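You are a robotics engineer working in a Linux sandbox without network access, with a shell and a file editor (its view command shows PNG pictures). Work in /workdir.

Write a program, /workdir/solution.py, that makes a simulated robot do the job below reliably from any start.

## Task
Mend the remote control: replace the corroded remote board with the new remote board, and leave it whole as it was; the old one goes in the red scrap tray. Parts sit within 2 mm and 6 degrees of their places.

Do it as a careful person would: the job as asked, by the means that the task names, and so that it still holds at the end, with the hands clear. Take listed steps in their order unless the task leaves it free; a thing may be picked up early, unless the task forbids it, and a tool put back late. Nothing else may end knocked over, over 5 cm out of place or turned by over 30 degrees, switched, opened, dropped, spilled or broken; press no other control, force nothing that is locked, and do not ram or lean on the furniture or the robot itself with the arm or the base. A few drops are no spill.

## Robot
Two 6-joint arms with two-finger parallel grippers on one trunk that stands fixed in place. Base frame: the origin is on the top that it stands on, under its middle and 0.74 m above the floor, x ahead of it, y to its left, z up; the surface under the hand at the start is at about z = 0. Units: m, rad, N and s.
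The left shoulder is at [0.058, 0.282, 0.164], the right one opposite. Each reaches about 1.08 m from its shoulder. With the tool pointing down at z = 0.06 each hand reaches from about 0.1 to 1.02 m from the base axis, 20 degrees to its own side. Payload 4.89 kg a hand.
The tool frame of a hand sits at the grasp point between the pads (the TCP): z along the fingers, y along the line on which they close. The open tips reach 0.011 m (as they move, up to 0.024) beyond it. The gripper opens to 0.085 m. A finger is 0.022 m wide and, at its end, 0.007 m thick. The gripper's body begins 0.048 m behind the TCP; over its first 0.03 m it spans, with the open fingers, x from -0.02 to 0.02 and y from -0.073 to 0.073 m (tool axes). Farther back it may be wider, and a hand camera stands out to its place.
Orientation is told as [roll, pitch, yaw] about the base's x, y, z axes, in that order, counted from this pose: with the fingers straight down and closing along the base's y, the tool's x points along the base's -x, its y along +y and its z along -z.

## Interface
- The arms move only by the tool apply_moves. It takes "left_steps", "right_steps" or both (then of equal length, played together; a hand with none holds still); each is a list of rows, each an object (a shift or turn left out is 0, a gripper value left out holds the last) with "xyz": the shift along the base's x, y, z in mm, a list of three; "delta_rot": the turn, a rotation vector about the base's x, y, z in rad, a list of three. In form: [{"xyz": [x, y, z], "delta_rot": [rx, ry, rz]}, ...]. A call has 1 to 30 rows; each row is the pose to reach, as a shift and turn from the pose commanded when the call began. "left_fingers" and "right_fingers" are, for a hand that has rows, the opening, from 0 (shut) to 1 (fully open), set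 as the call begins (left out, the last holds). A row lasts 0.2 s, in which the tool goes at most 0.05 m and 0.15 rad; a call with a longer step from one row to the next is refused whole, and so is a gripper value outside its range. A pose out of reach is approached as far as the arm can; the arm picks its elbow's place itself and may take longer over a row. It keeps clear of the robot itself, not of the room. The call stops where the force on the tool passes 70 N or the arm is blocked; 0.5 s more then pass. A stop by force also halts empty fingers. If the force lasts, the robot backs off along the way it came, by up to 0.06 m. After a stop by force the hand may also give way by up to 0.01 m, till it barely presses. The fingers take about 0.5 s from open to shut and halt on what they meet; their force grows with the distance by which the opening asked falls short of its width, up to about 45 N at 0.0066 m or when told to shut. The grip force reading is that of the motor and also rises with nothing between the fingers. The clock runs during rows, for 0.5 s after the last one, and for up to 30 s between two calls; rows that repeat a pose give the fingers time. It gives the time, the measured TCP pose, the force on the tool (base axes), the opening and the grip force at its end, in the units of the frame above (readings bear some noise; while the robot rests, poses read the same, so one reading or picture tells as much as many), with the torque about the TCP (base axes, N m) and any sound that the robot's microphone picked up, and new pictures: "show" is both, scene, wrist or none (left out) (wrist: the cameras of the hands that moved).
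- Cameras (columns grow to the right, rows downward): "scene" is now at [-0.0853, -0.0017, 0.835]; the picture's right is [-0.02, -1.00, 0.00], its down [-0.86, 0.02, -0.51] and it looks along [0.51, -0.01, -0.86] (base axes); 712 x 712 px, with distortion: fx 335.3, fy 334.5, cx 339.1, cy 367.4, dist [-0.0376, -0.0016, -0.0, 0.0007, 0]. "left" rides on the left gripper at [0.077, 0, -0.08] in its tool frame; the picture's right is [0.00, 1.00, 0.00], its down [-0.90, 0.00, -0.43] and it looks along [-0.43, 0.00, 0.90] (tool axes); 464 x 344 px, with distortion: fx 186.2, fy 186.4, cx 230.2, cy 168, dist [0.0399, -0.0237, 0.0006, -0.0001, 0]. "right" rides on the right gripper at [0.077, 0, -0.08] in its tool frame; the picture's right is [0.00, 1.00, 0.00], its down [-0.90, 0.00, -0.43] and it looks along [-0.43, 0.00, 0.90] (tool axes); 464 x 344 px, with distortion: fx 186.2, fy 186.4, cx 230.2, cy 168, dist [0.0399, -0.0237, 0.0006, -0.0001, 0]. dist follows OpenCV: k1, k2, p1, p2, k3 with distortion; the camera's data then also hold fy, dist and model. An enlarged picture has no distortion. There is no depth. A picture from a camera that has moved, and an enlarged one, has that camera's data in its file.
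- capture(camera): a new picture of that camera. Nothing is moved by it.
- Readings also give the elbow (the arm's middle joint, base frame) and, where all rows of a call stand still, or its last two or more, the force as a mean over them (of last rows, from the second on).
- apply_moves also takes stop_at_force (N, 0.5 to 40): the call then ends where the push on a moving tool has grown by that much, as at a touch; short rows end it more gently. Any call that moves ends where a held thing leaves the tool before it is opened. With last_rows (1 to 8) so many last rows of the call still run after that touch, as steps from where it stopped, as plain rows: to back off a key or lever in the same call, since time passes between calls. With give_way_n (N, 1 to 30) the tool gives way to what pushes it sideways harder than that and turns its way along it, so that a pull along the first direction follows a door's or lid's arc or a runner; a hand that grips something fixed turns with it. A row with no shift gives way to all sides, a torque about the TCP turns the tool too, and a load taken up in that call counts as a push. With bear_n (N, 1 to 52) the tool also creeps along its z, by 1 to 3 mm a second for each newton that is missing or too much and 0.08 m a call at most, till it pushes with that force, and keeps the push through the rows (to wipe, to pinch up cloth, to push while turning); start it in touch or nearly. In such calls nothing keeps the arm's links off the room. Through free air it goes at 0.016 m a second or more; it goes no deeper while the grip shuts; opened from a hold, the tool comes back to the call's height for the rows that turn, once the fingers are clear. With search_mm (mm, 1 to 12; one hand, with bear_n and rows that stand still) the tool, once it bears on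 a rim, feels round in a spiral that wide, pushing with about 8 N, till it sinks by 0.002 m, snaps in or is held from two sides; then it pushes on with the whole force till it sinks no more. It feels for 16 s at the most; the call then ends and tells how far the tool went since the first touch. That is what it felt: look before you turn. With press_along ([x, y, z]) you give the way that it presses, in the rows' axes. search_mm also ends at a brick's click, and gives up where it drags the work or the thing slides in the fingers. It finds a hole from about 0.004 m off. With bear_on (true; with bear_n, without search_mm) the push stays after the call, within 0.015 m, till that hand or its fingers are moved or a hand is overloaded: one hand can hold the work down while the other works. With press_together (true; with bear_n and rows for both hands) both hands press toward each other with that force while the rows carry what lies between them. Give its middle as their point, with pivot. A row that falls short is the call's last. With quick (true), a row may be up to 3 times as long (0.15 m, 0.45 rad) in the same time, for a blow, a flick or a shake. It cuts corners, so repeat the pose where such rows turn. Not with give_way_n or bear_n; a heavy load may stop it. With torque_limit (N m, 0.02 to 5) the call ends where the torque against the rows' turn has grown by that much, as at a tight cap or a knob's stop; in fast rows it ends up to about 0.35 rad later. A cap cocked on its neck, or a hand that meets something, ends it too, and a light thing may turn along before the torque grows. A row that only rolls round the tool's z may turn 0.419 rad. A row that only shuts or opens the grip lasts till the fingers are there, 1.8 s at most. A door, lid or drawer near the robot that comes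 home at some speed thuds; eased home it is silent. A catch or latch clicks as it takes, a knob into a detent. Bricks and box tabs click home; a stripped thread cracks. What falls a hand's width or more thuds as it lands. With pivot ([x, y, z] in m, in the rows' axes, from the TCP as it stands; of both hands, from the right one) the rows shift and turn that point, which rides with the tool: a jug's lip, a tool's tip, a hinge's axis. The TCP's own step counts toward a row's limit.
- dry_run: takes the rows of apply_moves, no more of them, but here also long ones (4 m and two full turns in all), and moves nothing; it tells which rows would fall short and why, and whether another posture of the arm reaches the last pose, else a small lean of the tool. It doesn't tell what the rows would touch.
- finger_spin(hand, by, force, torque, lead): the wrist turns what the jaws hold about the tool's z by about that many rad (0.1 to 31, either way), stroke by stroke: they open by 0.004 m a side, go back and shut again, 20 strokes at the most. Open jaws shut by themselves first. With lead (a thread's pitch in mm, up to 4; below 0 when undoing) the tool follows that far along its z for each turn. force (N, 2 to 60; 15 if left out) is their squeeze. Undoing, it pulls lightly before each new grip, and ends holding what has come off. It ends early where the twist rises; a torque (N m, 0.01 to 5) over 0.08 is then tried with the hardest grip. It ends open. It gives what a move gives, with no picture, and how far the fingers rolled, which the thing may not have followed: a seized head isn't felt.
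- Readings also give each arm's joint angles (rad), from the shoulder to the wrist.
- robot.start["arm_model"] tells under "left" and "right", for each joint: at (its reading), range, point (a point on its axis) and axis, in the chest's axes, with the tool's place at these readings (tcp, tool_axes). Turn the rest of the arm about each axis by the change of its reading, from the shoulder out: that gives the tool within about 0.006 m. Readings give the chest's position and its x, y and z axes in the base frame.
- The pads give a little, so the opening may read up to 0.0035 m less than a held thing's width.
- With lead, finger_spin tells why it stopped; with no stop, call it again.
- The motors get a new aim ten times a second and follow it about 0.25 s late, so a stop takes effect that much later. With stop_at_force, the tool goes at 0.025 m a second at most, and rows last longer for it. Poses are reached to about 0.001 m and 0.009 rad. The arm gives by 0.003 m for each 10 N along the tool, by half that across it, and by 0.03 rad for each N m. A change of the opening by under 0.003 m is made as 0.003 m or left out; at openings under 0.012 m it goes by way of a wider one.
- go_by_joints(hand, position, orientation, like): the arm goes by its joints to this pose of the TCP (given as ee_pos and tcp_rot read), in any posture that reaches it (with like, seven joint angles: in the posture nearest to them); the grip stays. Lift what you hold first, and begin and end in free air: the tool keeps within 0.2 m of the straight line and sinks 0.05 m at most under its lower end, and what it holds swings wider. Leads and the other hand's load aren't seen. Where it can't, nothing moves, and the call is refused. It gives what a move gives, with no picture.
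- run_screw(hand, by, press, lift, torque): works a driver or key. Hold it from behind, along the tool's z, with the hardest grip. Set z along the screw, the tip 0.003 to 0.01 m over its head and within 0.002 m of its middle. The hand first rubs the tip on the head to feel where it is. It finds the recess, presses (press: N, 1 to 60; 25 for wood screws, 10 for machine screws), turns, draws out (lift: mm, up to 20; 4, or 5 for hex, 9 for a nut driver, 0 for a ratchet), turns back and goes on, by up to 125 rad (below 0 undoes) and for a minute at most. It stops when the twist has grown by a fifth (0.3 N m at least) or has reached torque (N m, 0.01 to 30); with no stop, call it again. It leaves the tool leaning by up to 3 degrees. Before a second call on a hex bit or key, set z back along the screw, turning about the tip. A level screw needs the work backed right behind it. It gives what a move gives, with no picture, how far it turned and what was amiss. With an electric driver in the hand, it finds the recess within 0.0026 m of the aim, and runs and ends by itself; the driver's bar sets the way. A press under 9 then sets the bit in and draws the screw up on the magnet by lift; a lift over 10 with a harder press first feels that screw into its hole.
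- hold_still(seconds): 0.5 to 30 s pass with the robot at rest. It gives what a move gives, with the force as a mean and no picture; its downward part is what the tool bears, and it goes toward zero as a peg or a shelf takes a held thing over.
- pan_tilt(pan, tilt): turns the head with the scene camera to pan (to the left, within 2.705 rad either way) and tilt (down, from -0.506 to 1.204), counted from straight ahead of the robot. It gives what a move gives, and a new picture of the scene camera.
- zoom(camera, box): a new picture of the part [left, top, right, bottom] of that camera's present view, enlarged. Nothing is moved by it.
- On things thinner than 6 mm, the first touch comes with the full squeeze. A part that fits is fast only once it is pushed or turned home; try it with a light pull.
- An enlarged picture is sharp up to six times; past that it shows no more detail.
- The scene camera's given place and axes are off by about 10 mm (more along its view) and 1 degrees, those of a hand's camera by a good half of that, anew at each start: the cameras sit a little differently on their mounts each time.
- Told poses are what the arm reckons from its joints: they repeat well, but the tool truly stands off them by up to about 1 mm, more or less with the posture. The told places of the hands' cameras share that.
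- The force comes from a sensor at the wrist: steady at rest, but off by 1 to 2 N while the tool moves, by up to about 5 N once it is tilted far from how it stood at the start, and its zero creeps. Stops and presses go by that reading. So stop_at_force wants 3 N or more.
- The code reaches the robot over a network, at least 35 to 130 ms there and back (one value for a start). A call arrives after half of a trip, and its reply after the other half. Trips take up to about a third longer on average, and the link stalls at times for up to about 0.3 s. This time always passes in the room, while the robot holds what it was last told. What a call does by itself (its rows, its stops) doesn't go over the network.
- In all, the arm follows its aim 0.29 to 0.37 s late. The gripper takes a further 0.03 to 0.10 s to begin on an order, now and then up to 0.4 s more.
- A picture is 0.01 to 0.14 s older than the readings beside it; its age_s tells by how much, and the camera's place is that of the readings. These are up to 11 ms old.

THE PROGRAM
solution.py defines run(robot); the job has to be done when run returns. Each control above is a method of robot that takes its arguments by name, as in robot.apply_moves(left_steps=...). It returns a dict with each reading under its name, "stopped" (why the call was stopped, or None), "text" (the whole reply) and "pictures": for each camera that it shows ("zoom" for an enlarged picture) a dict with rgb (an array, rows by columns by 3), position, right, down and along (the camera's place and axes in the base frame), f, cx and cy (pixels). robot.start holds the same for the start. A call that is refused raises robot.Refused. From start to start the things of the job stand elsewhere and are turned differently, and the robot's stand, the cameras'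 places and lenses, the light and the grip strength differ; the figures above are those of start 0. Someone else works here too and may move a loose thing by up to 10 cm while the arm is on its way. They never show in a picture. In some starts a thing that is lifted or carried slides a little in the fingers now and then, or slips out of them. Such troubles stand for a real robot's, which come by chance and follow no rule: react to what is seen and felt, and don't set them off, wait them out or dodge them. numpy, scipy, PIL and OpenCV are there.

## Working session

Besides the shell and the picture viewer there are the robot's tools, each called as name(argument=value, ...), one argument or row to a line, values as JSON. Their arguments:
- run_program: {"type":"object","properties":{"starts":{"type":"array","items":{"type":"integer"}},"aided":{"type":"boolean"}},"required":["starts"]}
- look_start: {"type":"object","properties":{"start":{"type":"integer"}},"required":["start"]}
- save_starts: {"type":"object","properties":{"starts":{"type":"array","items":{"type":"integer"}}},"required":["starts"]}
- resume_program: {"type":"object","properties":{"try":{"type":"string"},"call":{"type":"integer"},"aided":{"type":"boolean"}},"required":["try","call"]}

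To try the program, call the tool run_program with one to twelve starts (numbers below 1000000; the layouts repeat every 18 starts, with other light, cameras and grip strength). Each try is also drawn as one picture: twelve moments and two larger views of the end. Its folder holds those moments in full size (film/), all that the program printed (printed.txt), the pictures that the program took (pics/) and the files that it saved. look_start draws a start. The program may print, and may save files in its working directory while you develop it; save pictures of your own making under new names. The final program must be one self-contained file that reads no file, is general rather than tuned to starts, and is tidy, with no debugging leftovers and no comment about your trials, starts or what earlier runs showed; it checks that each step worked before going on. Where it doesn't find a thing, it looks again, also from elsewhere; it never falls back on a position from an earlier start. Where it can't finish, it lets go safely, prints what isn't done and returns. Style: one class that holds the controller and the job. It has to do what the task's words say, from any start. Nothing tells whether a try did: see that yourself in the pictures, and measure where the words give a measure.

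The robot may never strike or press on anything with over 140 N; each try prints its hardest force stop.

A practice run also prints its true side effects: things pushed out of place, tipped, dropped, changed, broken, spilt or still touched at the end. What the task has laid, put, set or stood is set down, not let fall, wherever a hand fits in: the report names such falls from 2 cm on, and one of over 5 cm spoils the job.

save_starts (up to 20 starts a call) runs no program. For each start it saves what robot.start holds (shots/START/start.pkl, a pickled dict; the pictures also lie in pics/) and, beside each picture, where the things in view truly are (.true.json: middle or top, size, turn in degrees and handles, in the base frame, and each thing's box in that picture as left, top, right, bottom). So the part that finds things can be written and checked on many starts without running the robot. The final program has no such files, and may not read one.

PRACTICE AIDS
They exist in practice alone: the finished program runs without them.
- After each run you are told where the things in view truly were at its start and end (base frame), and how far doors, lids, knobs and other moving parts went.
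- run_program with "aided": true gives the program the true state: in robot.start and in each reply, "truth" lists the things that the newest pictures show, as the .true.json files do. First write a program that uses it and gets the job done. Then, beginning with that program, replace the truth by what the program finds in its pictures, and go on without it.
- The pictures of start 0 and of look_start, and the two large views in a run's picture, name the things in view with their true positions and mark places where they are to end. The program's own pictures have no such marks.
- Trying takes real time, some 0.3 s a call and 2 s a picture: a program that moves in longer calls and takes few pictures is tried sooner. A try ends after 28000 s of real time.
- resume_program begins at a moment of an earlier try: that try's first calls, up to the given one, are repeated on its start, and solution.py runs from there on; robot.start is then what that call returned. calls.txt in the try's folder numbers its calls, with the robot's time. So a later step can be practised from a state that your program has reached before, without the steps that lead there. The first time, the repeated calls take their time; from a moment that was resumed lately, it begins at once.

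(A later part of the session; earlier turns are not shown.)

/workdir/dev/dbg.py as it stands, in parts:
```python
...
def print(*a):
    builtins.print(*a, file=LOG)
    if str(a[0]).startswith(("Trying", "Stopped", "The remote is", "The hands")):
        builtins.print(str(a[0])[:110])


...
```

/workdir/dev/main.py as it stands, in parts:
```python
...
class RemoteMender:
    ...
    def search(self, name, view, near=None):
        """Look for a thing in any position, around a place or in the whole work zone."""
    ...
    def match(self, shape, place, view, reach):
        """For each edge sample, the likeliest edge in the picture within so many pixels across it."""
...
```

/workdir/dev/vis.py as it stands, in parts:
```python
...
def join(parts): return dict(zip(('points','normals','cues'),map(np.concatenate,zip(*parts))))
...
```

```bash
cd /workdir; cat > /tmp/t.py <<'E'
import re,glob,sys
for d in sorted(glob.glob(f'/workdir/runs/{int(sys.argv[1]):03d}_start*')):
    out=[]
    for l in open(d+'/log.txt'):
        if l.startswith('====='): out.append('\n  '+l.split()[1]+':')
        m=re.match(r'  #(\d+)',l)
        if m: n=m.group(1); w=re.search(r' w0\.0(\d+) g([\d.]+)',l)
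        m=re.match(r' (NO)?HOLD \[([^]]*)\] keypad',l)
        if m:
            v=m.group(2).split(); out.append(f"{'NO' if m.group(1) else ''}{float(v[2]):.0f}/{float(v[4]):.0f}/g{float(w.group(2)):.0f}")
        if l.startswith('Trying') or l.startswith('Stopped'): out.append(f'[#{n} {l.split(":")[-1].strip()[4:22]}]')
    print(d[-7:],' '.join(out).replace('\n  find: \n  calibrate: \n  plate:','').replace('\n  IN',' | IN')[:1400])
E
python3 /tmp/t.py 42
```

```text
start12  
  OUT17: 29/-8/g9 31/-16/g10  | IN17: 29/-20/g9 28/-6/g9 [#125 keypad slipped out] 29/-15/g9 29/-12/g9 30/-19/g9 
  OUT0: 30/-5/g31 30/-11/g31  | IN0: 27/-1/g33 28/-5/g33 28/-2/g33 
  OUT11: 30/-10/g20 30/-11/g22  | IN11: 28/-8/g22 28/-12/g22 28/-15/g22 
  OUT17: 22/27/g9 29/-9/g10  | IN17: 28/-5/g9 28/-1/g9 28/-10/g10 
  OUT0: 29/-8/g30 30/-13/g30  | IN0: 27/-14/g32 27/-11/g33 27/-12/g33 
  OUT11: 30/-10/g22 30/-6/g22  | IN11: 28/-11/g22 28/-9/g22 28/-14/g22
start18  
  OUT0: 28/-12/g35 28/-15/g35 29/-14/g35  | IN0: 28/-13/g38 27/-8/g38 27/-10/g38 
  OUT11: 29/-12/g28 NO29/-12/g28 30/-17/g28  | IN11: 28/-18/g31 27/-14/g31 28/-18/g32 
  OUT17: 28/-11/g11 NO28/-11/g11 29/-18/g12  | IN17: 27/-17/g11 30/-13/g11 30/-14/g11 
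  OUT0: 29/-6/g34 NO29/-6/g34 29/-9/g34  | IN0: 27/-12/g38 27/-6/g38 27/-7/g38 
  OUT11: 29/-12/g32 NO29/-12/g31 30/-21/g32  | IN11: 28/-14/g31 28/-9/g30 28/-8/g30 
  OUT17: 29/-12/g11 NO29/-12/g10 29/-18/g11  | IN17: 27/-9/g11 27/-5/g12 27/-4/g12Traceback (most recent call last):
  File "/tmp/t.py", line 10, in <module>
    v=m.group(2).split(); out.append(f"{'NO' if m.group(1) else ''}{float(v[2]):.0f}/{float(v[4]):.0f}/g{float(w.group(2)):.0f}")
                                                                                                               ^^^^^^^
AttributeError: 'NoneType' object has no attribute 'group'
```

```bash
cd /workdir; sed -i 's/if m: n=m.group(1); w=re.search(r. w0\\.0(\\d+) g(\[\\d.\]+).,l)/if m: n=m.group(1); w=re.search(r" w0\\.0(\\d+) g(-?[\\d.]+)",l) or globals().get("w")/' /tmp/t.py; cp /tmp/t.py dev/st.py; python3 dev/st.py 42 | tail -n +15
```

```text
start20  
  OUT17: 28/-15/g11 28/-26/g11 28/-32/g12  | IN17: 28/-16/g12 28/-18/g12 28/-17/g12 
  OUT0: 28/-9/g33 NO28/-9/g34 NO28/-9/g34 [#168 ped cannot find th]
start24  
  OUT11: 28/-12/g31 29/-19/g31 29/-22/g31  | IN11: 28/-14/g31 28/-10/g30 28/-10/g31 
  OUT17: 28/-18/g12 28/5/g11 29/-10/g12  | IN17: 27/-17/g10 28/-9/g10 28/-13/g11 
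  OUT0: 27/-14/g26 29/-19/g26 29/-14/g27  | IN0: 27/-12/g31 27/-6/g31 27/-10/g30 
  OUT11: 30/-22/g23 30/-26/g23 31/-26/g23  | IN11: 28/-14/g30 28/-8/g30 27/-7/g31 
  OUT17: 29/-14/g11 29/-18/g12 29/-22/g12  | IN17: 27/-12/g10 27/-7/g10 27/-9/g11 
  OUT0: 29/1/g29 30/-5/g29 29/-5/g29  | IN0: 28/-12/g31 28/-9/g31 28/-10/g31
start26  
  OUT0: 28/-4/g25 29/-11/g24 29/-10/g25  | IN0: 27/-19/g28 27/-11/g28 27/-11/g27 27/-7/g28 26/-7/g28 
  OUT11: 28/-11/g18 29/-12/g17 29/-8/g18  | IN11: 29/-25/g17 28/-19/g17 38/-42/g17 30/-38/g17 29/-27/g17 
  OUT17: 29/-24/g8 29/-17/g8 29/-17/g8  | IN17: 27/-5/g9 28/-7/g9 28/-7/g9 28/-10/g8 28/-9/g8 
  OUT0: 29/-13/g25 29/-17/g24 29/-14/g25  | IN0: 28/-11/g28 28/-13/g28 28/-8/g28 28/-12/g28 28/-11/g28 [#353 keypad does not si] 29/-4/g25 29/-8/g26 29/-6/g25 
  OUT11: 28/-21/g18 29/-19/g19 29/-13/g19  | IN11: 29/-25/g17 29/-30/g17 28/-21/g17 28/-22/g17 28/-24/g17 [#456 keypad does not si] 29/-8/g17 29/-10/g18 29/-13/g18 
  OUT17: 30/-19/g10 30/-20/g10 30/-24/g10  | IN17: 28/-15/g9 24/36/g8 27/-8/g9 24/37/g8 27/-10/g9
start27  [#62 face plate slipped] 
  OUT0: 28/-17/g33 NO28/-17/g33 27/-12/g33  | IN0: 28/-8/g36 28/-9/g36 28/-10/g36 28/-6/g36 28/-11/g36 
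  OUT11: 29/-10/g23 29/-15/g24 29/-18/g24  | IN11: 27/-38/g22 28/-23/g22 28/-29/g22 
  OUT17: [#232 fingers did not cl] 29/-7/g10 29/-7/g10 29/-13/g10  | IN17: 28/-16/g9 30/-17/g10 29/-17/g9 
  OUT0: 29/-11/g33 30/-24/g33 29/-27/g33  | IN0: 27/-11/g36 27/-10/g36 27/-13/g35 
  OUT11: 29/-9/g23 29/-13/g23 29/-15/g23  | IN11: 28/-8/g22 28/-3/g22 28/-10/g21 
  OUT17: 28/-12/g10 28/-11/g10 28/-12/g10  | IN17: NO25/-0/g13 34/-34/g14 34/-30/g13 34/-23/g13 26/-11/g13
start29  
  OUT11: 29/-16/g27 31/-62/g27 30/-32/g27  | IN11: 25/-19/g34 25/-16/g34 25/-15/g34 
  OUT17: 28/-16/g12 NO28/-16/g11 28/-21/g11  | IN17: 27/-25/g11 27/-27/g11 27/-26/g11 
  OUT0: 28/-11/g40 NO28/-11/g40 28/-26/g40  | IN0: NO26/4/g42 NO26/4/g42 NO26/4/g42 NO26/4/g42 NO26/4/g42 [#275 keypad needed a be] NO92/-19/g0 NO92/-19/g0 NO92/-19/g0 NO92/-19/g0 NO92/-19/g0 [#316 keypad needed a be] NO93/-17/g0 NO93/-17/g0 NO93/-17/g0 NO93/-17/g0 NO93/-17/g0 [#357 keypad needed a be] NO92/-25/g0 NO92/-25/g0 NO92/-25/g0 NO92/-25/g0 NO92/-25/g0 [#400 keypad needed a be] NO92/-31/g0 NO92/-31/g0 NO92/-31/g0 NO92/-31/g0 NO92/-31/g0 [#441 keypad needed a be] NO93/-23/g0 NO93/-23/g0 NO93/-23/g0 NO93/-23/g0 NO93/-23/g0 [#482 keypad needed a be] NO93/-28/g0 NO93/-28/g0 NO93/-28/g0 NO93/-28/g0 NO93/-28/g0 [#526 keypad needed a be] NO93/-23/g0 NO93/-23/g0 NO93/-23/g0 NO93/-23/g0 NO93/-23/g0 [#567 keypad needed a be] NO92/-23/g0 NO92/-23/g0 NO92/-23/g0 NO92/-23/g0 NO92/-23/g0 [#608 keypad needed a be] NO93/-40/g0 NO93/-40/g0 NO93/-40/g0 NO93/-40/g0 NO93/-40/g0 [#649 keypad needed a be] NO92/-18/g0 NO92/-18/g0 NO92/-18/g0 NO92/-18/g0 NO92/-18/g0 [#690 keypad needed a be] NO93/-30/g0 NO93/-30/g0 NO93/-30/g0 NO93/-30/g0 NO93/-30/g0 [#733 keypad needed a be] NO92/-24/g0 NO92/-24/g0 NO92/-24/g0 NO92/-24/g0 NO92/-24/g0 [#778 keypad needed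 a be] NO91/-20/g0 NO91/-20/g0 NO91/-20/g0 NO91/-20/g0 NO91/-20/g0 [#
start31  
  OUT0: 28/-1/g36 NO28/-1/g36 28/-2/g36  | IN0: NO26/-2/g37 NO26/-2/g37 NO26/-2/g37 NO26/-2/g37 NO26/-2/g37 NO26/-2/g37 [#136 hand met something] NO26/-2/g37 NO26/-2/g37 NO26/-2/g37 NO26/-2/g37 [#150 keypad needed a be] 28/-0/g37 27/10/g38 28/2/g38 
  OUT11: 29/-8/g24 30/-14/g24  | IN11: 28/-13/g25 28/-11/g25 28/-23/g25 28/-20/g25 28/-16/g25 
  OUT17: 29/-2/g10 29/1/g10  | IN17: [#300 keypad slipped out] 28/-15/g10 29/-14/g10 28/-15/g10 
  OUT0: 28/3/g36 28/1/g36  | IN0: 27/-5/g38 27/7/g38 27/1/g38 
  OUT11: 29/-6/g24 30/-14/g24  | IN11: 28/-17/g25 28/-14/g25 28/-16/g25 
  OUT17: 30/-3/g10 [#495 keypad slipped out] 28/-5/g11 30/-29/g10  | IN17: 28/-16/g10 28/-10/g10 27/-10/g10
```

```bash
cd /workdir && wc -l dev/main.py && sed -n 1,420p dev/main.py
```

```text
1040 dev/main.py
"""Mend the remote control: change its corroded board for the new one.

One hand holds the remote by its battery end while the other pulls the face plate off. That other
hand then moves the keypad aside, puts the old board in the scrap tray, fits the new board, the
keypad and the face plate, and presses the plate till it snaps. Things are found by fitting models
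of their edges to the pictures; the working hand's camera is calibrated first.

Poses are 4 x 4 matrices in the base frame. A thing's origin is the middle of its underside, its x
runs along its length and its z points up. The remote's origin lies midway between its two pins,
and its x points to the battery end.
"""
from types import SimpleNamespace

import cv2
import numpy as np
from numpy.linalg import inv, norm
from scipy.optimize import least_squares
from scipy.spatial.transform import Rotation

MM = 0.001
FULL_OPENING = 0.0853
FINGERS_DOWN = np.diag([-1.0, 1.0, -1.0, 1.0])
WORK_ZONE = (0.08, 0.62, -0.45, 0.48)
JOB_BOARD_THICKNESS = 7 * MM
CARRY_HEIGHT = 41 * MM
LOOK_HEIGHT = 52 * MM

SIZE = {name: np.array(size) * MM for name, size in {
    "job board": (600, 240, 0), "scrap tray": (170, 85, 18), "rest": (100, 20, 8),
    "remote": (185, 50, 30), "body": (185, 50, 27), "face plate": (143, 50, 11.9),
    "keypad": (130, 38, 2), "old board": (130, 38, 1.6), "new board": (130, 38, 1.6)}.items()}
BODY_MIDDLE = 20 * MM
BATTERY_END = 92 * MM
TRAY_FLOOR = 4 * MM
# Height of each part's underside over the body's, when the part is in its place.
SEAT = {"face plate": 13 * MM, "keypad": 20 * MM, "old board": 18.4 * MM, "new board": 18.4 * MM}
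# How a part is gripped: the width between the faces that are held, the height of the fingertips
# over its underside, and the opening asked for. The soft keypad is held by its outer keys.
GRIP = {name: np.array(grip) * MM for name, grip in {
    "face plate": (50, 3.5, 40), "keypad": (31.4, 2.5, 17),
    "old board": (38, -4, 34), "new board": (38, -4, 34)}.items()}
KEY_PITCH = 14.5 * MM
FINGER_ROOM = 8 * MM

# Weights of red, green and blue whose sum rises from the inside of an edge to its outside.
CUES = {"pale": (-1, 0, 0), "black": (-0.9, 0, 1.3), "hole": (0.6, 0.4, 0),
        "old board": (-0.15, -1, 0.45), "new board": (0, -1, 0.75),
        "pad on green": (-0.8, 1, 0), "pad on brown": (1, 0, -0.8), "red": (-1, 1, 0),
        "green": (1, -1, 0), "blue": (1, 0, -1), "yellow": (-0.5, -0.5, 1)}
# How far a fit may stray from its guess: along and about the thing's x, y and z.
STANDING = np.array([0.02, 0.02, 0.0002, 0.0005, 0.0005, 0.1])
LOOSE = np.array([0.02, 0.02, 0.01, 0.03, 0.03, 0.1])
LEANING = np.array([0.02, 0.02, 0.01, 0.3, 0.15, 0.1])
SAME_HEADING = np.array([0.005, 0.005, 0.0002, 0.0005, 0.0005, 0.002])


class RemoteMender:
    """The controller and the job. InterruptedError ends one attempt, RuntimeError the job."""

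    def __init__(self, robot):
        self.robot = robot
        self.reply = robot.start
        self.aims = {hand: self.tool(hand) for hand in ("left", "right")}
        self.sounds = []
        self.shapes = self.build_shapes()
        self.places, self.first_sight = {}, None
        self.floor = JOB_BOARD_THICKNESS
        self.hand, self.helper = "left", "right"
        self.mount, self.calibrated = np.eye(4), False
        self.held, self.in_hand = None, None
        self.misses = 0

    # ------------------------------------------------------------------ the job

    def mend(self):
        steps = [
            ("find the parts", self.survey),
            ("calibrate the hand's camera", self.calibrate),
            ("take the face plate off", lambda: self.set_aside("face plate")),
            ("take the keypad out", lambda: self.set_aside("keypad")),
            ("put the old board in the scrap tray", self.scrap_old_board),
            ("fit the new board", lambda: self.fit_part("new board")),
            ("fit the keypad", lambda: self.fit_part("keypad")),
            ("snap the face plate on", self.close_up)]
        for index, (what, step) in enumerate(steps):
            try:
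                self.persist(what, step)
            except (RuntimeError, self.robot.Refused) as error:
                print(f"Stopped: {error}.")
                print("Not done:", "; ".join(what for what, _ in steps[index:]))
                break
        else:
            print("The remote is mended, and the old board is in the scrap tray.")
        self.withdraw()

    def persist(self, what, step):
        for attempt in range(14):
            try:
                if self.held and attempt % 5 == 4:
                    self.put_down()
                return step()
            except InterruptedError as upset:
                print(f"Trying again to {what}: {upset}.")
        raise RuntimeError(f"could not {what}")

    def survey(self):
        """Find everything from above, and give the work to the hand on the face plate's side."""
        self.park("left")
        self.park("right")
        names = ["job board", "remote", "new board", "scrap tray"]
        for view in self.overviews():
            for name in names:
                if name not in self.places:
                    self.search(name, view)
            if all(name in self.places for name in names):
                self.find_rests(view)
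                break
        else:
            raise RuntimeError("cannot see the " + ", ".join(set(names) - set(self.places)))
        if self.places["remote"][1, 0] > 0:
            self.hand, self.helper = "right", "left"
        for name, place in self.places.items():
            self.accept(name, [(place, 1)], 0)
        self.first_sight = self.places["remote"]

    def set_aside(self, name):
        if "remote" in self.places:
            self.pull_face_plate()
        self.take(name)
        self.set_down(self.free_spot(name))
        self.locate(name)
        if self.distance_to("body", self.footprint(name)).min() < 0:
            raise InterruptedError(f"the {name} still lies on the remote")

    def pull_face_plate(self):
        """The plate is snapped to a loose body, so the other hand holds the battery end down."""
        self.grasp("remote")
        remote = self.places["body"] = self.places["remote"]
        grip = self.aims[self.hand]
        lean = remote @ self.pose((BATTERY_END, 0, 14 * MM), (0, 0.4, 0))
        hold = self.tool_at(lean @ self.pose(turn=(0, 0, np.pi)), SIZE["body"][1])
        above = hold @ self.pose((0, 0, -0.09))
        try:
            self.move(self.helper, above, **self.fingers(self.helper, 0.066))
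            self.move(self.helper, hold @ self.pose((0, 0, -0.025)))
            self.approach(self.helper, hold)
            if abs(self.set_fingers(self.helper, 0) - SIZE["body"][1]) > 4 * MM:
                raise InterruptedError("the battery end is not between the fingers")
            self.sounds.clear()
            for lift in np.arange(6, 25, 6) * MM:
                self.command(self.hand, self.raised(grip, lift), 0.008)
                if "pop" in self.sounds or self.lift_since(grip) > 15 * MM:
                    del self.places["remote"]
                    for name in ("face plate", "keypad", "old board"):
                        self.places[name] = self.raised(remote, SEAT[name])
                    self.rise()
                    break
        finally:
            if "remote" in self.places:
                self.command(self.hand, grip, 0.01)
                self.let_go(GRIP["face plate"][0])
            self.set_fingers(self.helper, 0.066)
            self.command(self.helper, above, 0.1)
            self.park(self.helper)
        if "remote" in self.places:
            raise InterruptedError("the face plate did not come off")
        self.centre_camera()

    def scrap_old_board(self):
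        if self.held is None and self.in_tray():
            return
        self.take("old board")
        self.locate("scrap tray")
        self.set_down(self.raised(self.places["scrap tray"], TRAY_FLOOR))
        if not self.in_tray():
            raise InterruptedError("the old board does not lie inside the tray")

    def in_tray(self):
        self.track("scrap tray", self.locate("old board"))
        outside = self.distance_to("scrap tray", self.footprint("old board")).max()
        return outside < -2 * MM and self.footprint("old board")[:, 2].max() < self.floor + TRAY_FLOOR + 5 * MM

    def fit_part(self, name):
        self.lay_in(name, 3 * MM if name == "keypad" else 1.3 * MM)
        view = self.locate(name)
        if not self.refine("body", view, STANDING):
            self.locate("body")
        seat = self.raised(self.places["body"], SEAT[name])
        part = self.places[name] if name == "keypad" else self.facing(self.places[name], seat)
        error = self.apply(part, self.corners(name)) - self.apply(seat, self.corners(name))
        if norm(error[:, :2], axis=1).max() > 1.6 * MM or error[:, 2].max() > 2.2 * MM:
            raise InterruptedError(f"the {name} does not sit in its place")

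    def lay_in(self, name, slack):
        """Lower a part on to its seat in the body; it may come to rest so much above it."""
        if self.held is None:
            self.locate("body")
        self.take(name)
        if not self.sight_body():
            self.locate("body")
            self.sight_body()
        # The face plate goes down a little clear of the battery cover, and the keys guide it home.
        seat = self.places["body"] @ self.pose((-MM if name == "face plate" else 0, 0, SEAT[name]))
        self.carry(self.raised(seat, 17 * MM))
        seen = self.look().shows_hold
        if not seen or abs(self.in_hand[0, 3]) > 25 * MM or norm(self.in_hand[2, :2]) > 0.15:
            self.set_down(self.free_spot(name))
            raise InterruptedError(f"the {name} needed a better grip")
        for gap in (8.5 * MM, 4.5 * MM):
            self.approach(self.hand, self.tool_for(self.raised(seat, gap)))
        self.feel(self.tool_for(self.raised(seat, -2.5 * MM)))
        if self.held_pose()[2, 3] - seat[2, 3] > slack:
            raise InterruptedError(f"the {name} stopped short of its seat")
        self.let_go()

    def sight_body(self):
        """Held a little past its place, the load leaves the body's end in view right under the camera."""
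        self.carry(self.places["body"] @ self.pose((0.023, 0, CARRY_HEIGHT)))
        return self.refine("body", self.look(), SAME_HEADING)

    def close_up(self):
        """Lay the face plate on, then press on its margins till it snaps and lies at its old height."""
        if "remote" not in self.places:
            self.lay_in("face plate", 3.2 * MM)
            self.places["remote"] = self.places["body"]
        home = self.floor + SEAT["face plate"] + SIZE["face plate"][2]
        for force in (32, 45):
            self.locate("remote")
            self.touch_face_plate(self.places["remote"])
            self.stay(self.hand, 15, bear_n=force)
            self.move(self.hand, self.raised(self.tool(self.hand), 9 * MM), 0.03)
            if self.touch_face_plate(self.places["remote"]) < home + 0.8 * MM:
                return
        self.grasp("remote")
        self.places["body"] = self.places.pop("remote")
        raise InterruptedError("the face plate did not snap home")

    def withdraw(self):
        """Set down whatever is still held, and take both hands clear."""
        try:
            if self.held:
                self.put_down()
            self.park(self.hand)
            self.park(self.helper)
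        except (InterruptedError, self.robot.Refused) as error:
            print(f"The hands could not be withdrawn: {error}.")

    # ------------------------------------------------------------------ handling parts

    def take(self, name):
        """End with the part in the hand at carrying height, and with its pose in the hand known."""
        if self.held is None:
            self.grasp(name)
        self.rise()
        self.look()

    def grasp(self, name):
        """Take a part by its sides; of the remote, that part is the face plate."""
        part = "face plate" if name == "remote" else name
        width, depth, squeeze = GRIP[part]
        self.locate(name)
        along = self.grip_point(name)
        seated = name == "remote" or self.distance_to("body", self.footprint(name)).max() < 0
        if along is None or (self.misses % 4 == 3 and not seated):
            self.misses += 1
            self.drag_clear(name)
            raise InterruptedError(f"the {name} had to be drawn clear first")
        over = self.tool_at(self.lying(name) @ self.pose((along, 0, SIZE[part][2] + 6 * MM)), width)
        self.travel(self.raised(over, 11 * MM), opening=width + FINGER_ROOM)
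        self.misses += 1
        self.approach(self.hand, over)
        if not self.refine(name, self.look(), LOOSE):
            raise InterruptedError(f"the {name} is no longer where it was")
        place, tips = self.lying(name), self.tip_height(name, along)
        grip = self.tool_at(place @ self.pose((along, 0, tips)), width)
        if depth < 0 and tips > -2 * MM:
            self.approach(self.hand, self.raised(grip, 2 * MM))
            self.feel(self.raised(grip, -3 * MM))
        else:
            self.approach(self.hand, grip)
        self.in_hand = inv(self.tool(self.hand)) @ place
        if part == "keypad" and seated:
            # Squashed hard, its holes would clamp the pins, so it is eased off them first.
            self.set_fingers(self.hand, 24.5 * MM)
            self.command(self.hand, self.raised(grip, 7 * MM), 0.02)
        if self.set_fingers(self.hand, squeeze) > width + 2.5 * MM or not self.gripping():
            self.let_go(width)
            raise InterruptedError(f"the fingers did not close on the {part}")
        self.held, self.misses = part, 0

    def lying(self, name):
        """The pose of the part to be gripped. Seen about flat on a known surface, it lies exactly so."""
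        if name == "remote":
            return self.raised(self.level(self.places[name]), SEAT["face plate"])
        if self.places[name][2, 2] < np.cos(0.05):
            return self.places[name]
        place = self.level(self.places[name])
        for level in (SEAT[name], 0, TRAY_FLOOR, SIZE["rest"][2], -JOB_BOARD_THICKNESS):
            if -2.2 * MM < place[2, 3] - self.floor - level < 1.2 * MM:
                place[2, 3] = self.floor + level
        return place

    def tip_height(self, name, along):
        """How high over a part's underside the fingertips have to stay, for what lies under them."""
        if name == "remote":
            return GRIP["face plate"][1]
        width, depth, _ = GRIP[name]
        points = self.apply(self.lying(name), [
            (along + x * MM, side * (width / 2 + y * MM), 0)
            for x in (-12, -6, 0, 6, 12) for y in (1, 4, 8, 12) for side in (-1, 1)])
        return max(depth, (self.relief(points, name) - points[:, 2]).max() + 0.3 * MM)

    def grip_point(self, name):
        """Where along a part the fingers have room, if anywhere. After a miss, the next best point."""
        steps = np.array([0, -1, 1, -2, 2, -3, 3])
        points = (steps[:6] + 0.5) * KEY_PITCH if name == "keypad" else steps * 12 * MM
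        highest = 7 * MM if name in ("remote", "face plate", "keypad") else 1.5 * MM
        points = [along for along in points if self.tip_height(name, along) < highest]
        return points[self.misses // 2 % len(points)] if points else None

    def drag_clear(self, name):
        """Press on a part with shut fingers and draw it to where it lies flat, with room beside it."""
        place = self.lying(name)
        length, width, height = SIZE[name]
        outline = self.footprint(name)
        needed = np.vstack([self.apply(self.level(place), self.grid(*size))
                            for size in ((length + 8 * MM, width + 8 * MM), (0.04, width + 0.036))])

        def cost(shift):
            blocked = max((self.relief(outline + part * shift, name) - outline[:, 2] > 3 * MM).mean()
                          for part in (0.2, 0.4, 0.6, 0.8))
            ground = self.relief(needed + shift, name)
            return 3 * blocked + np.mean(np.abs(ground - np.median(ground)) > MM) + 0.5 * norm(shift)

        shift = min((far * np.array([np.cos(angle), np.sin(angle), 0])
                     for far in np.arange(0.02, 0.13, 0.015) for angle in np.arange(24) * np.pi / 12), key=cost)
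        top = self.tool_at(self.level(place @ self.pose((0, 0, height))), 0)
        self.travel(self.raised(top, 16 * MM), opening=0)
        if self.feel(self.raised(top, -10 * MM)):
            self.command(self.hand, self.pose(shift) @ self.aims[self.hand], 0.012, bear_n=4)
            self.places[name] = self.pose(shift) @ place
        self.rise()

    def set_down(self, place):
        self.carry(self.raised(place, 24 * MM))
        self.look()
        self.approach(self.hand, self.tool_for(self.raised(place, 6 * MM)))
        self.feel(self.tool_for(self.raised(place, -3 * MM)))
        self.let_go()

    def put_down(self):
        """Lower the load on to whatever lies under it, and leave it there."""
        self.feel(self.raised(self.tool(self.hand), -0.08), speed=0.012)
        self.let_go()

    def let_go(self, width=None):
        if self.held:
            self.places[self.held], width = self.held_pose(), GRIP[self.held][0]
        self.held = None
        self.set_fingers(self.hand, width + FINGER_ROOM)
        self.rise()

    def gripping(self):
        if self.reply[f"{self.hand}_grip_force"] < 3:
            self.stay(self.hand)
        return self.reply[f"{self.hand}_grip_force"] >= 3

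    def shallow(self):
        """Whether the fingertips barely reach down over the sides of the part they hold."""
        tips = self.in_hand[2, 3] - self.tip_reach(self.opening(self.hand))
        return tips > GRIP[self.held][1] + 3 * MM

    def check_grip(self):
        if not self.gripping():
            name, place = self.held, self.level(self.held_pose())
            place[2, 3] = self.floor
            self.places[name], self.held = place, None
            raise InterruptedError(f"the {name} slipped out of the fingers")

    def free_spot(self, name):
        """A place near the remote with room for the part and the fingers, on a rest if one is free."""
        rests = [key for key in self.places if key.startswith("rest")]
        board, body = self.places["job board"], self.places["body"]
        height = SIZE["rest"][2] if name == "keypad" else 0
        spots = [(self.places[key] @ self.pose((x, 0, height)), key)
                 for key in rests for x in (0, -8 * MM, 8 * MM, -14 * MM, 14 * MM)]
        spots += [(board @ self.pose((x, y, 0)), None)
                  for x in np.arange(-0.22, 0.221, 0.02) for y in np.arange(-0.09, 0.091, 0.015)]
        outline = self.grid(*SIZE[name][:2])
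        fingers = self.grid(0.03, SIZE[name][1] + 0.03)

        def cost(spot):
            place, rest = spot
            points = self.apply(place, np.vstack([outline, fingers]))
            others = set(self.places) - {"job board", name, rest}
            room = min(self.distance_to(other, points).min() for other in others)
            margin = -self.distance_to("job board", self.apply(place, outline)).max()
            tight = max(0, 12 * MM - room) + max(0, 6 * MM - margin)
            shift = norm((place - self.places[rest])[:2, 3]) if rest else 0.1
            return 100 * tight + 5 * shift + norm((place - body)[:2, 3])

        place, rest = min(spots, key=cost)
        if rest:
            on_rest = inv(self.places[rest]) @ place
            self.locate(rest)
            place = self.places[rest] @ on_rest
        return place

    def touch_face_plate(self, remote, doubt=9 * MM):
        """Rest the fingertips on the plate's margins, and tell their height."""
        opening = SIZE["keypad"][1]
        top = self.tool_at(self.raised(remote, SEAT["face plate"] + SIZE["face plate"][2]), opening)
        self.travel(self.raised(top, doubt + 7 * MM), opening=opening)
        self.approach(self.hand, self.raised(top, doubt))
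        if not self.feel(self.raised(top, -doubt - 6 * MM)):
            raise InterruptedError("the fingers did not meet the face plate")
        return self.tool(self.hand)[2, 3] - self.tip_reach(self.opening(self.hand))

    # ------------------------------------------------------------------ moving
```

```bash
cd /workdir && sed -n 420,760p dev/main.py
```

```text
    def side(self):
        return 1 if self.hand == "left" else -1

    def tool(self, hand):
        turn = Rotation.from_euler("xyz", self.reply[f"{hand}_tcp_rot"]).as_rotvec()
        return self.pose(self.reply[f"{hand}_ee_pos"], turn) @ FINGERS_DOWN

    def opening(self, hand):
        return self.reply[f"{hand}_gripper_width"]

    def held_pose(self):
        return self.tool(self.hand) @ self.in_hand

    def lift_since(self, start):
        return self.tool(self.hand)[2, 3] - start[2, 3]

    @staticmethod
    def tip_reach(opening):
        """How far the fingertips stand out past the TCP; they swing on links as they close."""
        return np.sqrt(0.057 ** 2 - (opening / 2 - 0.006) ** 2) - 0.033

    def tool_at(self, place, opening):
        """The tool pose that has the fingertips at a place, closing along its y."""
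        return place @ self.pose((0, 0, self.tip_reach(opening))) @ FINGERS_DOWN

    def tool_for(self, place):
        """The tool pose that brings the held part to a place."""
        return place @ inv(self.in_hand)

    def command(self, hand, goal, speed, settle=1, **options):
        """Send a hand straight to a pose; tells why it stopped, if it did.

        Rows count from the pose last commanded, which no reading tells, so it is kept track of here.
        """
        start = self.aims[hand]
        shift = goal[:3, 3] - start[:3, 3]
        turn = Rotation.from_matrix(goal[:3, :3] @ start[:3, :3].T).as_rotvec()
        count = int(max(norm(shift), 0.3 * norm(turn)) / (0.2 * speed)) + 1
        done = np.r_[np.arange(count + 1) / count, np.ones(settle)]
        for first in range(0, len(done) - 1, 30):
            options[f"{hand}_steps"] = [
                {"xyz": (shift * part / MM).tolist(), "delta_rot": (turn * part).tolist()}
                for part in done[first + 1:first + 31] - done[first]]
            self.reply = self.robot.apply_moves(**options)
            self.sounds += [word.strip(",.;") for line in self.reply["text"].splitlines()
                            if line.startswith("heard") for word in line.split()[1:]]
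            if self.reply["stopped"]:
                break
        stop, tool = self.reply["stopped"] or "", self.tool(hand)
        error = self.vector(inv(goal) @ tool)
        if "row's line" in stop and norm(shift) > MM:
            part = (tool - start)[:3, 3] @ shift / (shift @ shift)
            self.aims[hand] = self.pose(start[:3, 3] + part * shift, part * turn)
            self.aims[hand][:3, :3] = self.aims[hand][:3, :3] @ start[:3, :3]
        elif stop or norm(error[:3]) > 1.5 * MM:
            self.aims[hand] = tool
        else:
            self.aims[hand] = self.nudged(goal, error * (0.3 if norm(shift) > 0.02 else 0))
        return stop

    def met_on_way(self, hand, goal, speed, **options):
        """Move, watching over the load; tells whether the hand was stopped by something in its way."""
        for _ in range(4):
            stop = self.command(hand, goal, speed, **options)
            if self.held and hand == self.hand:
                self.check_grip()
            if "left the tool" not in stop:
                break
        return bool(stop)

    def move(self, hand, goal, speed=0.18, **options):
        if self.met_on_way(hand, goal, speed, **options):
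            raise InterruptedError(self.reply["stopped"])

    def stay(self, hand, rows=1, **options):
        self.command(hand, self.aims[hand], 1, rows - 1, **options)

    @staticmethod
    def fingers(hand, opening):
        return {f"{hand}_fingers": min(opening / FULL_OPENING, 1)}

    def set_fingers(self, hand, opening):
        for _ in range(3):
            self.stay(hand, 4, **self.fingers(hand, opening))
            if not self.reply["stopped"]:
                break
        return self.opening(hand)

    def feel(self, goal, speed=0.004):
        """Creep toward a pose; tells whether something was touched on the way."""
        return self.met_on_way(self.hand, goal, speed, stop_at_force=4)

    def approach(self, hand, goal):
        """Go slowly to a pose close to things, then ease out what the joints' dead band leaves."""
        unloaded = np.array(self.reply[f"{hand}_force"])
        self.move(hand, goal, 0.015, stop_at_force=7)
        for _ in range(4):
            if norm(self.reply[f"{hand}_force"] - unloaded) > 4:
                raise InterruptedError("the hand met something on its way")
            error = (self.tool(hand) - goal)[:3, 3]
            if np.abs(error).max() < 0.45 * MM:
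                break
            self.aims[hand] = self.pose(0.5 * error) @ self.aims[hand]
            self.move(hand, goal)

    def lowest_point(self, tool):
        points = [self.apply(tool, (0, 0, self.tip_reach(0)))]
        if self.held:
            points += list(self.apply(tool @ self.in_hand, self.corners(self.held)))
        return min(point[2] for point in points)

    def clear(self, tool):
        """The tool pose, raised if need be till the fingers and their load pass over everything."""
        height = self.floor + (CARRY_HEIGHT if self.held else LOOK_HEIGHT) - 3 * MM
        return self.raised(tool, max(0, height - self.lowest_point(tool)))

    def rise(self):
        for _ in range(3):
            aim = self.aims[self.hand]
            if self.clear(aim)[2, 3] - self.tool(self.hand)[2, 3] < 2 * MM:
                break
            self.met_on_way(self.hand, self.clear(aim), 0.04)

    def travel(self, goal, opening=None):
        self.rise()
        above = self.clear(goal)
        speed = 0.18 if self.held is None else 0.04 if self.shallow() else 0.1
        self.move(self.hand, above, speed, **({} if opening is None else self.fingers(self.hand, opening)))
        if above[2, 3] > goal[2, 3] + MM:
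            self.move(self.hand, goal, 0.025, stop_at_force=7)

    def carry(self, place):
        self.travel(self.tool_for(place))

    def park(self, hand):
        """Take a hand up and out to its own side, clear of the work and of the head's view."""
        goal = self.pose((0.5, 0.42 if hand == "left" else -0.45, 0.34)) @ FINGERS_DOWN
        aim = self.aims[hand]
        if aim[2, 3] < 0.32:
            self.move(hand, self.raised(aim, min(0.34 - aim[2, 3], 0.15)))
        self.move(hand, goal)

    # ------------------------------------------------------------------ looking

    def calibrate(self):
        """Work out how the camera sits on the hand from views of the new board, then feel the height."""
        self.mount, self.calibrated = np.eye(4), False
        self.locate("new board")
        board, sights = self.level(self.places["new board"]), []
        for x, y, z, turn in ((30, 0, 45, 0), (20, 45, 65, 0.5), (-5, 35, 45, 1.5), (30, -50, 50, 0)):
            place = board @ self.pose(np.array([x, y * self.side(), z]) * MM, (0, 0, turn * self.side()))
            self.travel(self.tool_at(place, FULL_OPENING))
            view = self.look()
            if not self.track("new board", view):
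                raise InterruptedError("the new board is no longer where it was")
            sights.append((view, self.match(self.shapes["new board"], self.places["new board"], view, 2)))

        def mount(x):
            along_tool = inv(view.told)[:3, :3] @ view.tool[:3, :3]
            return self.pose(along_tool @ (x[0], x[1], 0), x[2:5])

        def misfit(x):
            return np.concatenate([
                self.misfit(found, self.nudged(board, x[5:]), seen, seen.told @ mount(x))
                for seen, found in sights])

        best = least_squares(misfit, np.zeros(11), loss="soft_l1", f_scale=0.3, x_scale=0.001)
        if np.percentile(np.abs(best.fun), 80) > 0.6:
            raise InterruptedError("the views of the new board disagree")
        self.mount, self.calibrated = mount(best.x), True
        self.places["new board"] = self.nudged(board, best.x[5:])
        self.measure_height()
        self.settle_survey()

    def measure_height(self):
        self.locate("remote", LOOSE)
        seen = self.places["remote"][2, 3]
        top = self.touch_face_plate(self.level(self.places["remote"]), doubt=26 * MM)
        self.rise()
        self.floor = top - SEAT["face plate"] - SIZE["face plate"][2]
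        view = self.look()
        view.pose = self.raised(view.pose, self.floor - seen)
        self.mount = inv(view.told) @ view.pose
        for name in ("remote", "new board"):
            self.places[name] = self.raised(self.places[name], self.floor - seen)
        if not self.refine("remote", view, LOOSE):
            raise InterruptedError("the remote is no longer where it was")

    def centre_camera(self):
        """The held face plate lies midway between the fingers, which tells the camera's sideways error."""
        view = self.look()
        if view.shows_hold:
            error = view.tool[:3, 1] * self.in_hand[1, 3]
            self.mount = inv(view.told) @ self.pose(-error) @ view.pose
            self.in_hand[1, 3] = 0

    def settle_survey(self):
        """The head's camera is off by a centimetre or so: move what it found by its error at the remote."""
        shift = (self.places["remote"] - self.first_sight)[:2, 3]
        for name, place in self.places.items():
            if name not in ("remote", "new board"):
                place[2, 3] = self.floor
                if norm(shift) < 0.04:
                    place[:2, 3] += shift

    def look(self):
        """A picture from the working hand; a held part's pose in the hand is measured anew in it."""
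        self.stay(self.hand, show="wrist")
        view = self.view_of(self.reply["pictures"][self.hand], self.mount)
        view.tool, opening = self.tool(self.hand), self.opening(self.hand)
        half, tip = opening / 2, self.tip_reach(opening)
        for side in (np.array([1, 1, 1]), np.array([1, -1, 1])):
            view.boxes += [(view.tool, side * low, side * high) for low, high in (
                ((-0.012, half - 0.001, tip - 0.04), (0.012, half + 0.009, tip + 0.001)),
                ((-0.014, half, tip - 0.06), (0.014, half + 0.027, tip - 0.024)),
                ((-0.02, 0.7 * half, -0.075), (0.02, 0.073, tip - 0.04)))]
        view.boxes.append((view.tool, (-0.038, -0.04, -0.075), (0.02, 0.04, -0.048)))
        if self.held:
            view.shows_hold = self.measure_hold(view)
            corner = SIZE[self.held] * (0.5, 0.5, 1) + (MM, MM, 0)
            view.boxes.append((self.held_pose(), corner * (-1, -1, 0), corner))
        return view

    def measure_hold(self, view):
        """Measure the held part's pose in the hand; tells whether its edges stood out well enough."""
        self.check_grip()
        shape, guess = self.shapes[self.held], self.held_pose()
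        if self.held == "keypad":
            squash = min(1, self.opening(self.hand) / GRIP["keypad"][0])
            shape = SimpleNamespace(**{**vars(shape), "points": shape.points * (1, squash, 1)})
        found = self.find(shape, guess, view, (0.025, 0.002), [0], LOOSE)
        found += self.find_leaning(shape, found, view, (0.025, 0.002), [0])
        for place, quality in sorted(found, key=lambda hit: -hit[1]):
            hold = inv(view.tool) @ place
            if quality > 0.55 and abs(hold[1, 3]) < 4 * MM and abs(hold[1, 2]) < 0.2:
                self.in_hand = hold
                return True
        return False

    def locate(self, name, freedom=None):
        """Find a thing with the hand's camera; if it has gone, search for it first. Gives the view."""
        for attempt in range(5):
            place = self.level(self.places[name])
            place[2, 3] = self.floor
            if self.held:
                toward = np.sign(self.apply(inv(place), self.places["job board"][:3, 3])[1]) or 1
                beside = (SIZE[self.kind(name)][1] / 2 + 0.042) * toward * (-1) ** attempt
                self.carry(place @ self.pose((0.008, beside, CARRY_HEIGHT)))
            else:
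                height = LOOK_HEIGHT + 0.02 * (attempt + (not self.calibrated))
                self.travel(self.tool_at(place @ self.pose((0.02, 0, height)), FULL_OPENING), FULL_OPENING)
            view = self.look()
            if self.track(name, view, freedom):
                return view
            if not self.search(name, view, self.places[name]) and attempt >= bool(self.held):
                self.search_from_above(name)
        raise RuntimeError(f"cannot find the {name}")

    def heading(self):
        return self.pose(turn=(0, 0, -self.side() * 1.2))

    def search_from_above(self, name):
        if self.held:
            aside = self.level(self.places["body" if name == "scrap tray" else "scrap tray"])
            self.carry(self.raised(aside, CARRY_HEIGHT))
        else:
            self.park(self.hand)
        if not any(self.search(name, view) for view in self.overviews()):
            raise RuntimeError(f"cannot find the {name}")

    def overviews(self):
        """Enlarged pictures of the work zone from the head, turned a little further for each."""
        x0, x1, y0, y1 = WORK_ZONE
        for pan in (0.0, 0.25, -0.25):
            self.reply = self.robot.pan_tilt(pan=pan, tilt=1.1)
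            whole = self.view_of(self.reply["pictures"]["scene"])
            pixels = self.project(whole, np.array([(x, y, 0) for x in (x0, x1) for y in (y0, y1)]))
            box = np.clip(np.r_[pixels.min(0), pixels.max(0)], 0, min(whole.image.shape[:2]))
            yield self.view_of(self.robot.zoom(camera="scene", box=box.astype(int).tolist())["pictures"]["zoom"])

    def heights(self, name):
        """The heights at which a thing may lie."""
        levels = (0, SIZE["rest"][2], SEAT["new board"], SIZE["body"][2]) if name in GRIP else (0,)
        return [self.floor + level for level in levels]

    def search(self, name, view, near=None):
        """Look for a thing in any position, around a place or in the whole work zone."""
        x0, x1, y0, y1 = WORK_ZONE
        middle, span = ((x0 + x1) / 2, (y0 + y1) / 2), ((x1 - x0) / 2, (y1 - y0) / 2)
        if near is not None:
            middle, span = near[:2, 3], (0.13, 0.13)
        kind = self.kind(name)
        cell = 5 * MM if kind == "job board" else 2 * MM
        half = np.pi if kind == "remote" else np.pi / 2
        turns = np.arange(-half, half, 4 * cell / SIZE[kind][0]) + self.yaw(self.places.get(name, np.eye(4)))
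        heights = self.heights(name) if near is not None else [np.mean(self.heights(name))]
        found = [hit for z in heights
                 for hit in self.find(self.shapes[kind], self.pose((*middle, z)), view, span, turns, LOOSE, cell, 6)]
        return self.accept(name, found + self.find_fallen(name, found, view), 0.55)

    def find_rests(self, view):
        board = self.places["job board"]
        found = self.find(self.shapes["rest"], board, view, SIZE["job board"][:2] / 2, [0], LOOSE, 1.5 * MM, 8)
        taken = [self.places["new board"]]
        for place, quality in found:
            if quality > 0.7 and all(norm((place - other)[:2, 3]) > 0.06 for other in taken):
                taken.append(place)
        self.places.update({f"rest {index}": place.copy() for index, place in enumerate(taken)})

    def track(self, name, view, freedom=None):
        """Find a thing within a few centimetres of where it is thought to be."""
        if freedom is None:
            freedom = LOOSE if name in GRIP else STANDING
        guess, found = self.level(self.places[name]), []
        own = [] if freedom is STANDING else [guess[2, 3]]
        for z in own + self.heights(name):
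            guess[2, 3] = z
            found += self.find(self.shapes[self.kind(name)], guess, view, (0.03, 0.03),
                               np.arange(-3, 4) * 0.025, freedom)
            if max(quality for _, quality in found) > 0.8:
                break
        return self.accept(name, found + self.find_fallen(name, found, view), 0.6)

    def find_fallen(self, name, found, view):
        """More fits of a loose part, which may have come to lean on something."""
        if name not in GRIP:
            return []
        return self.find_leaning(self.shapes[name], found, view, (0.012, 0.012), [-0.04, 0, 0.04])

    def find_leaning(self, shape, found, view, span, turns):
        """Where no fit so far is good, more fits that begin from the best one, tipped this way and that."""
        guess, quality = max(found, key=lambda hit: hit[1])
        if quality > 0.8:
            return []
        tips = [(roll, 0) for roll in (0.2, -0.2, 0.5, -0.5)] + [(0, pitch) for pitch in (0.1, -0.1, 0.25, -0.25)]
        return [(place, quality - 0.04) for tip in tips for place, quality in self.find(
            shape, guess @ self.pose(turn=(*tip, 0)), view, span, turns, LEANING, count=2)]

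    def refine(self, name, view, freedom):
        """Measure a thing afresh that should not have moved; fails if it has."""
```

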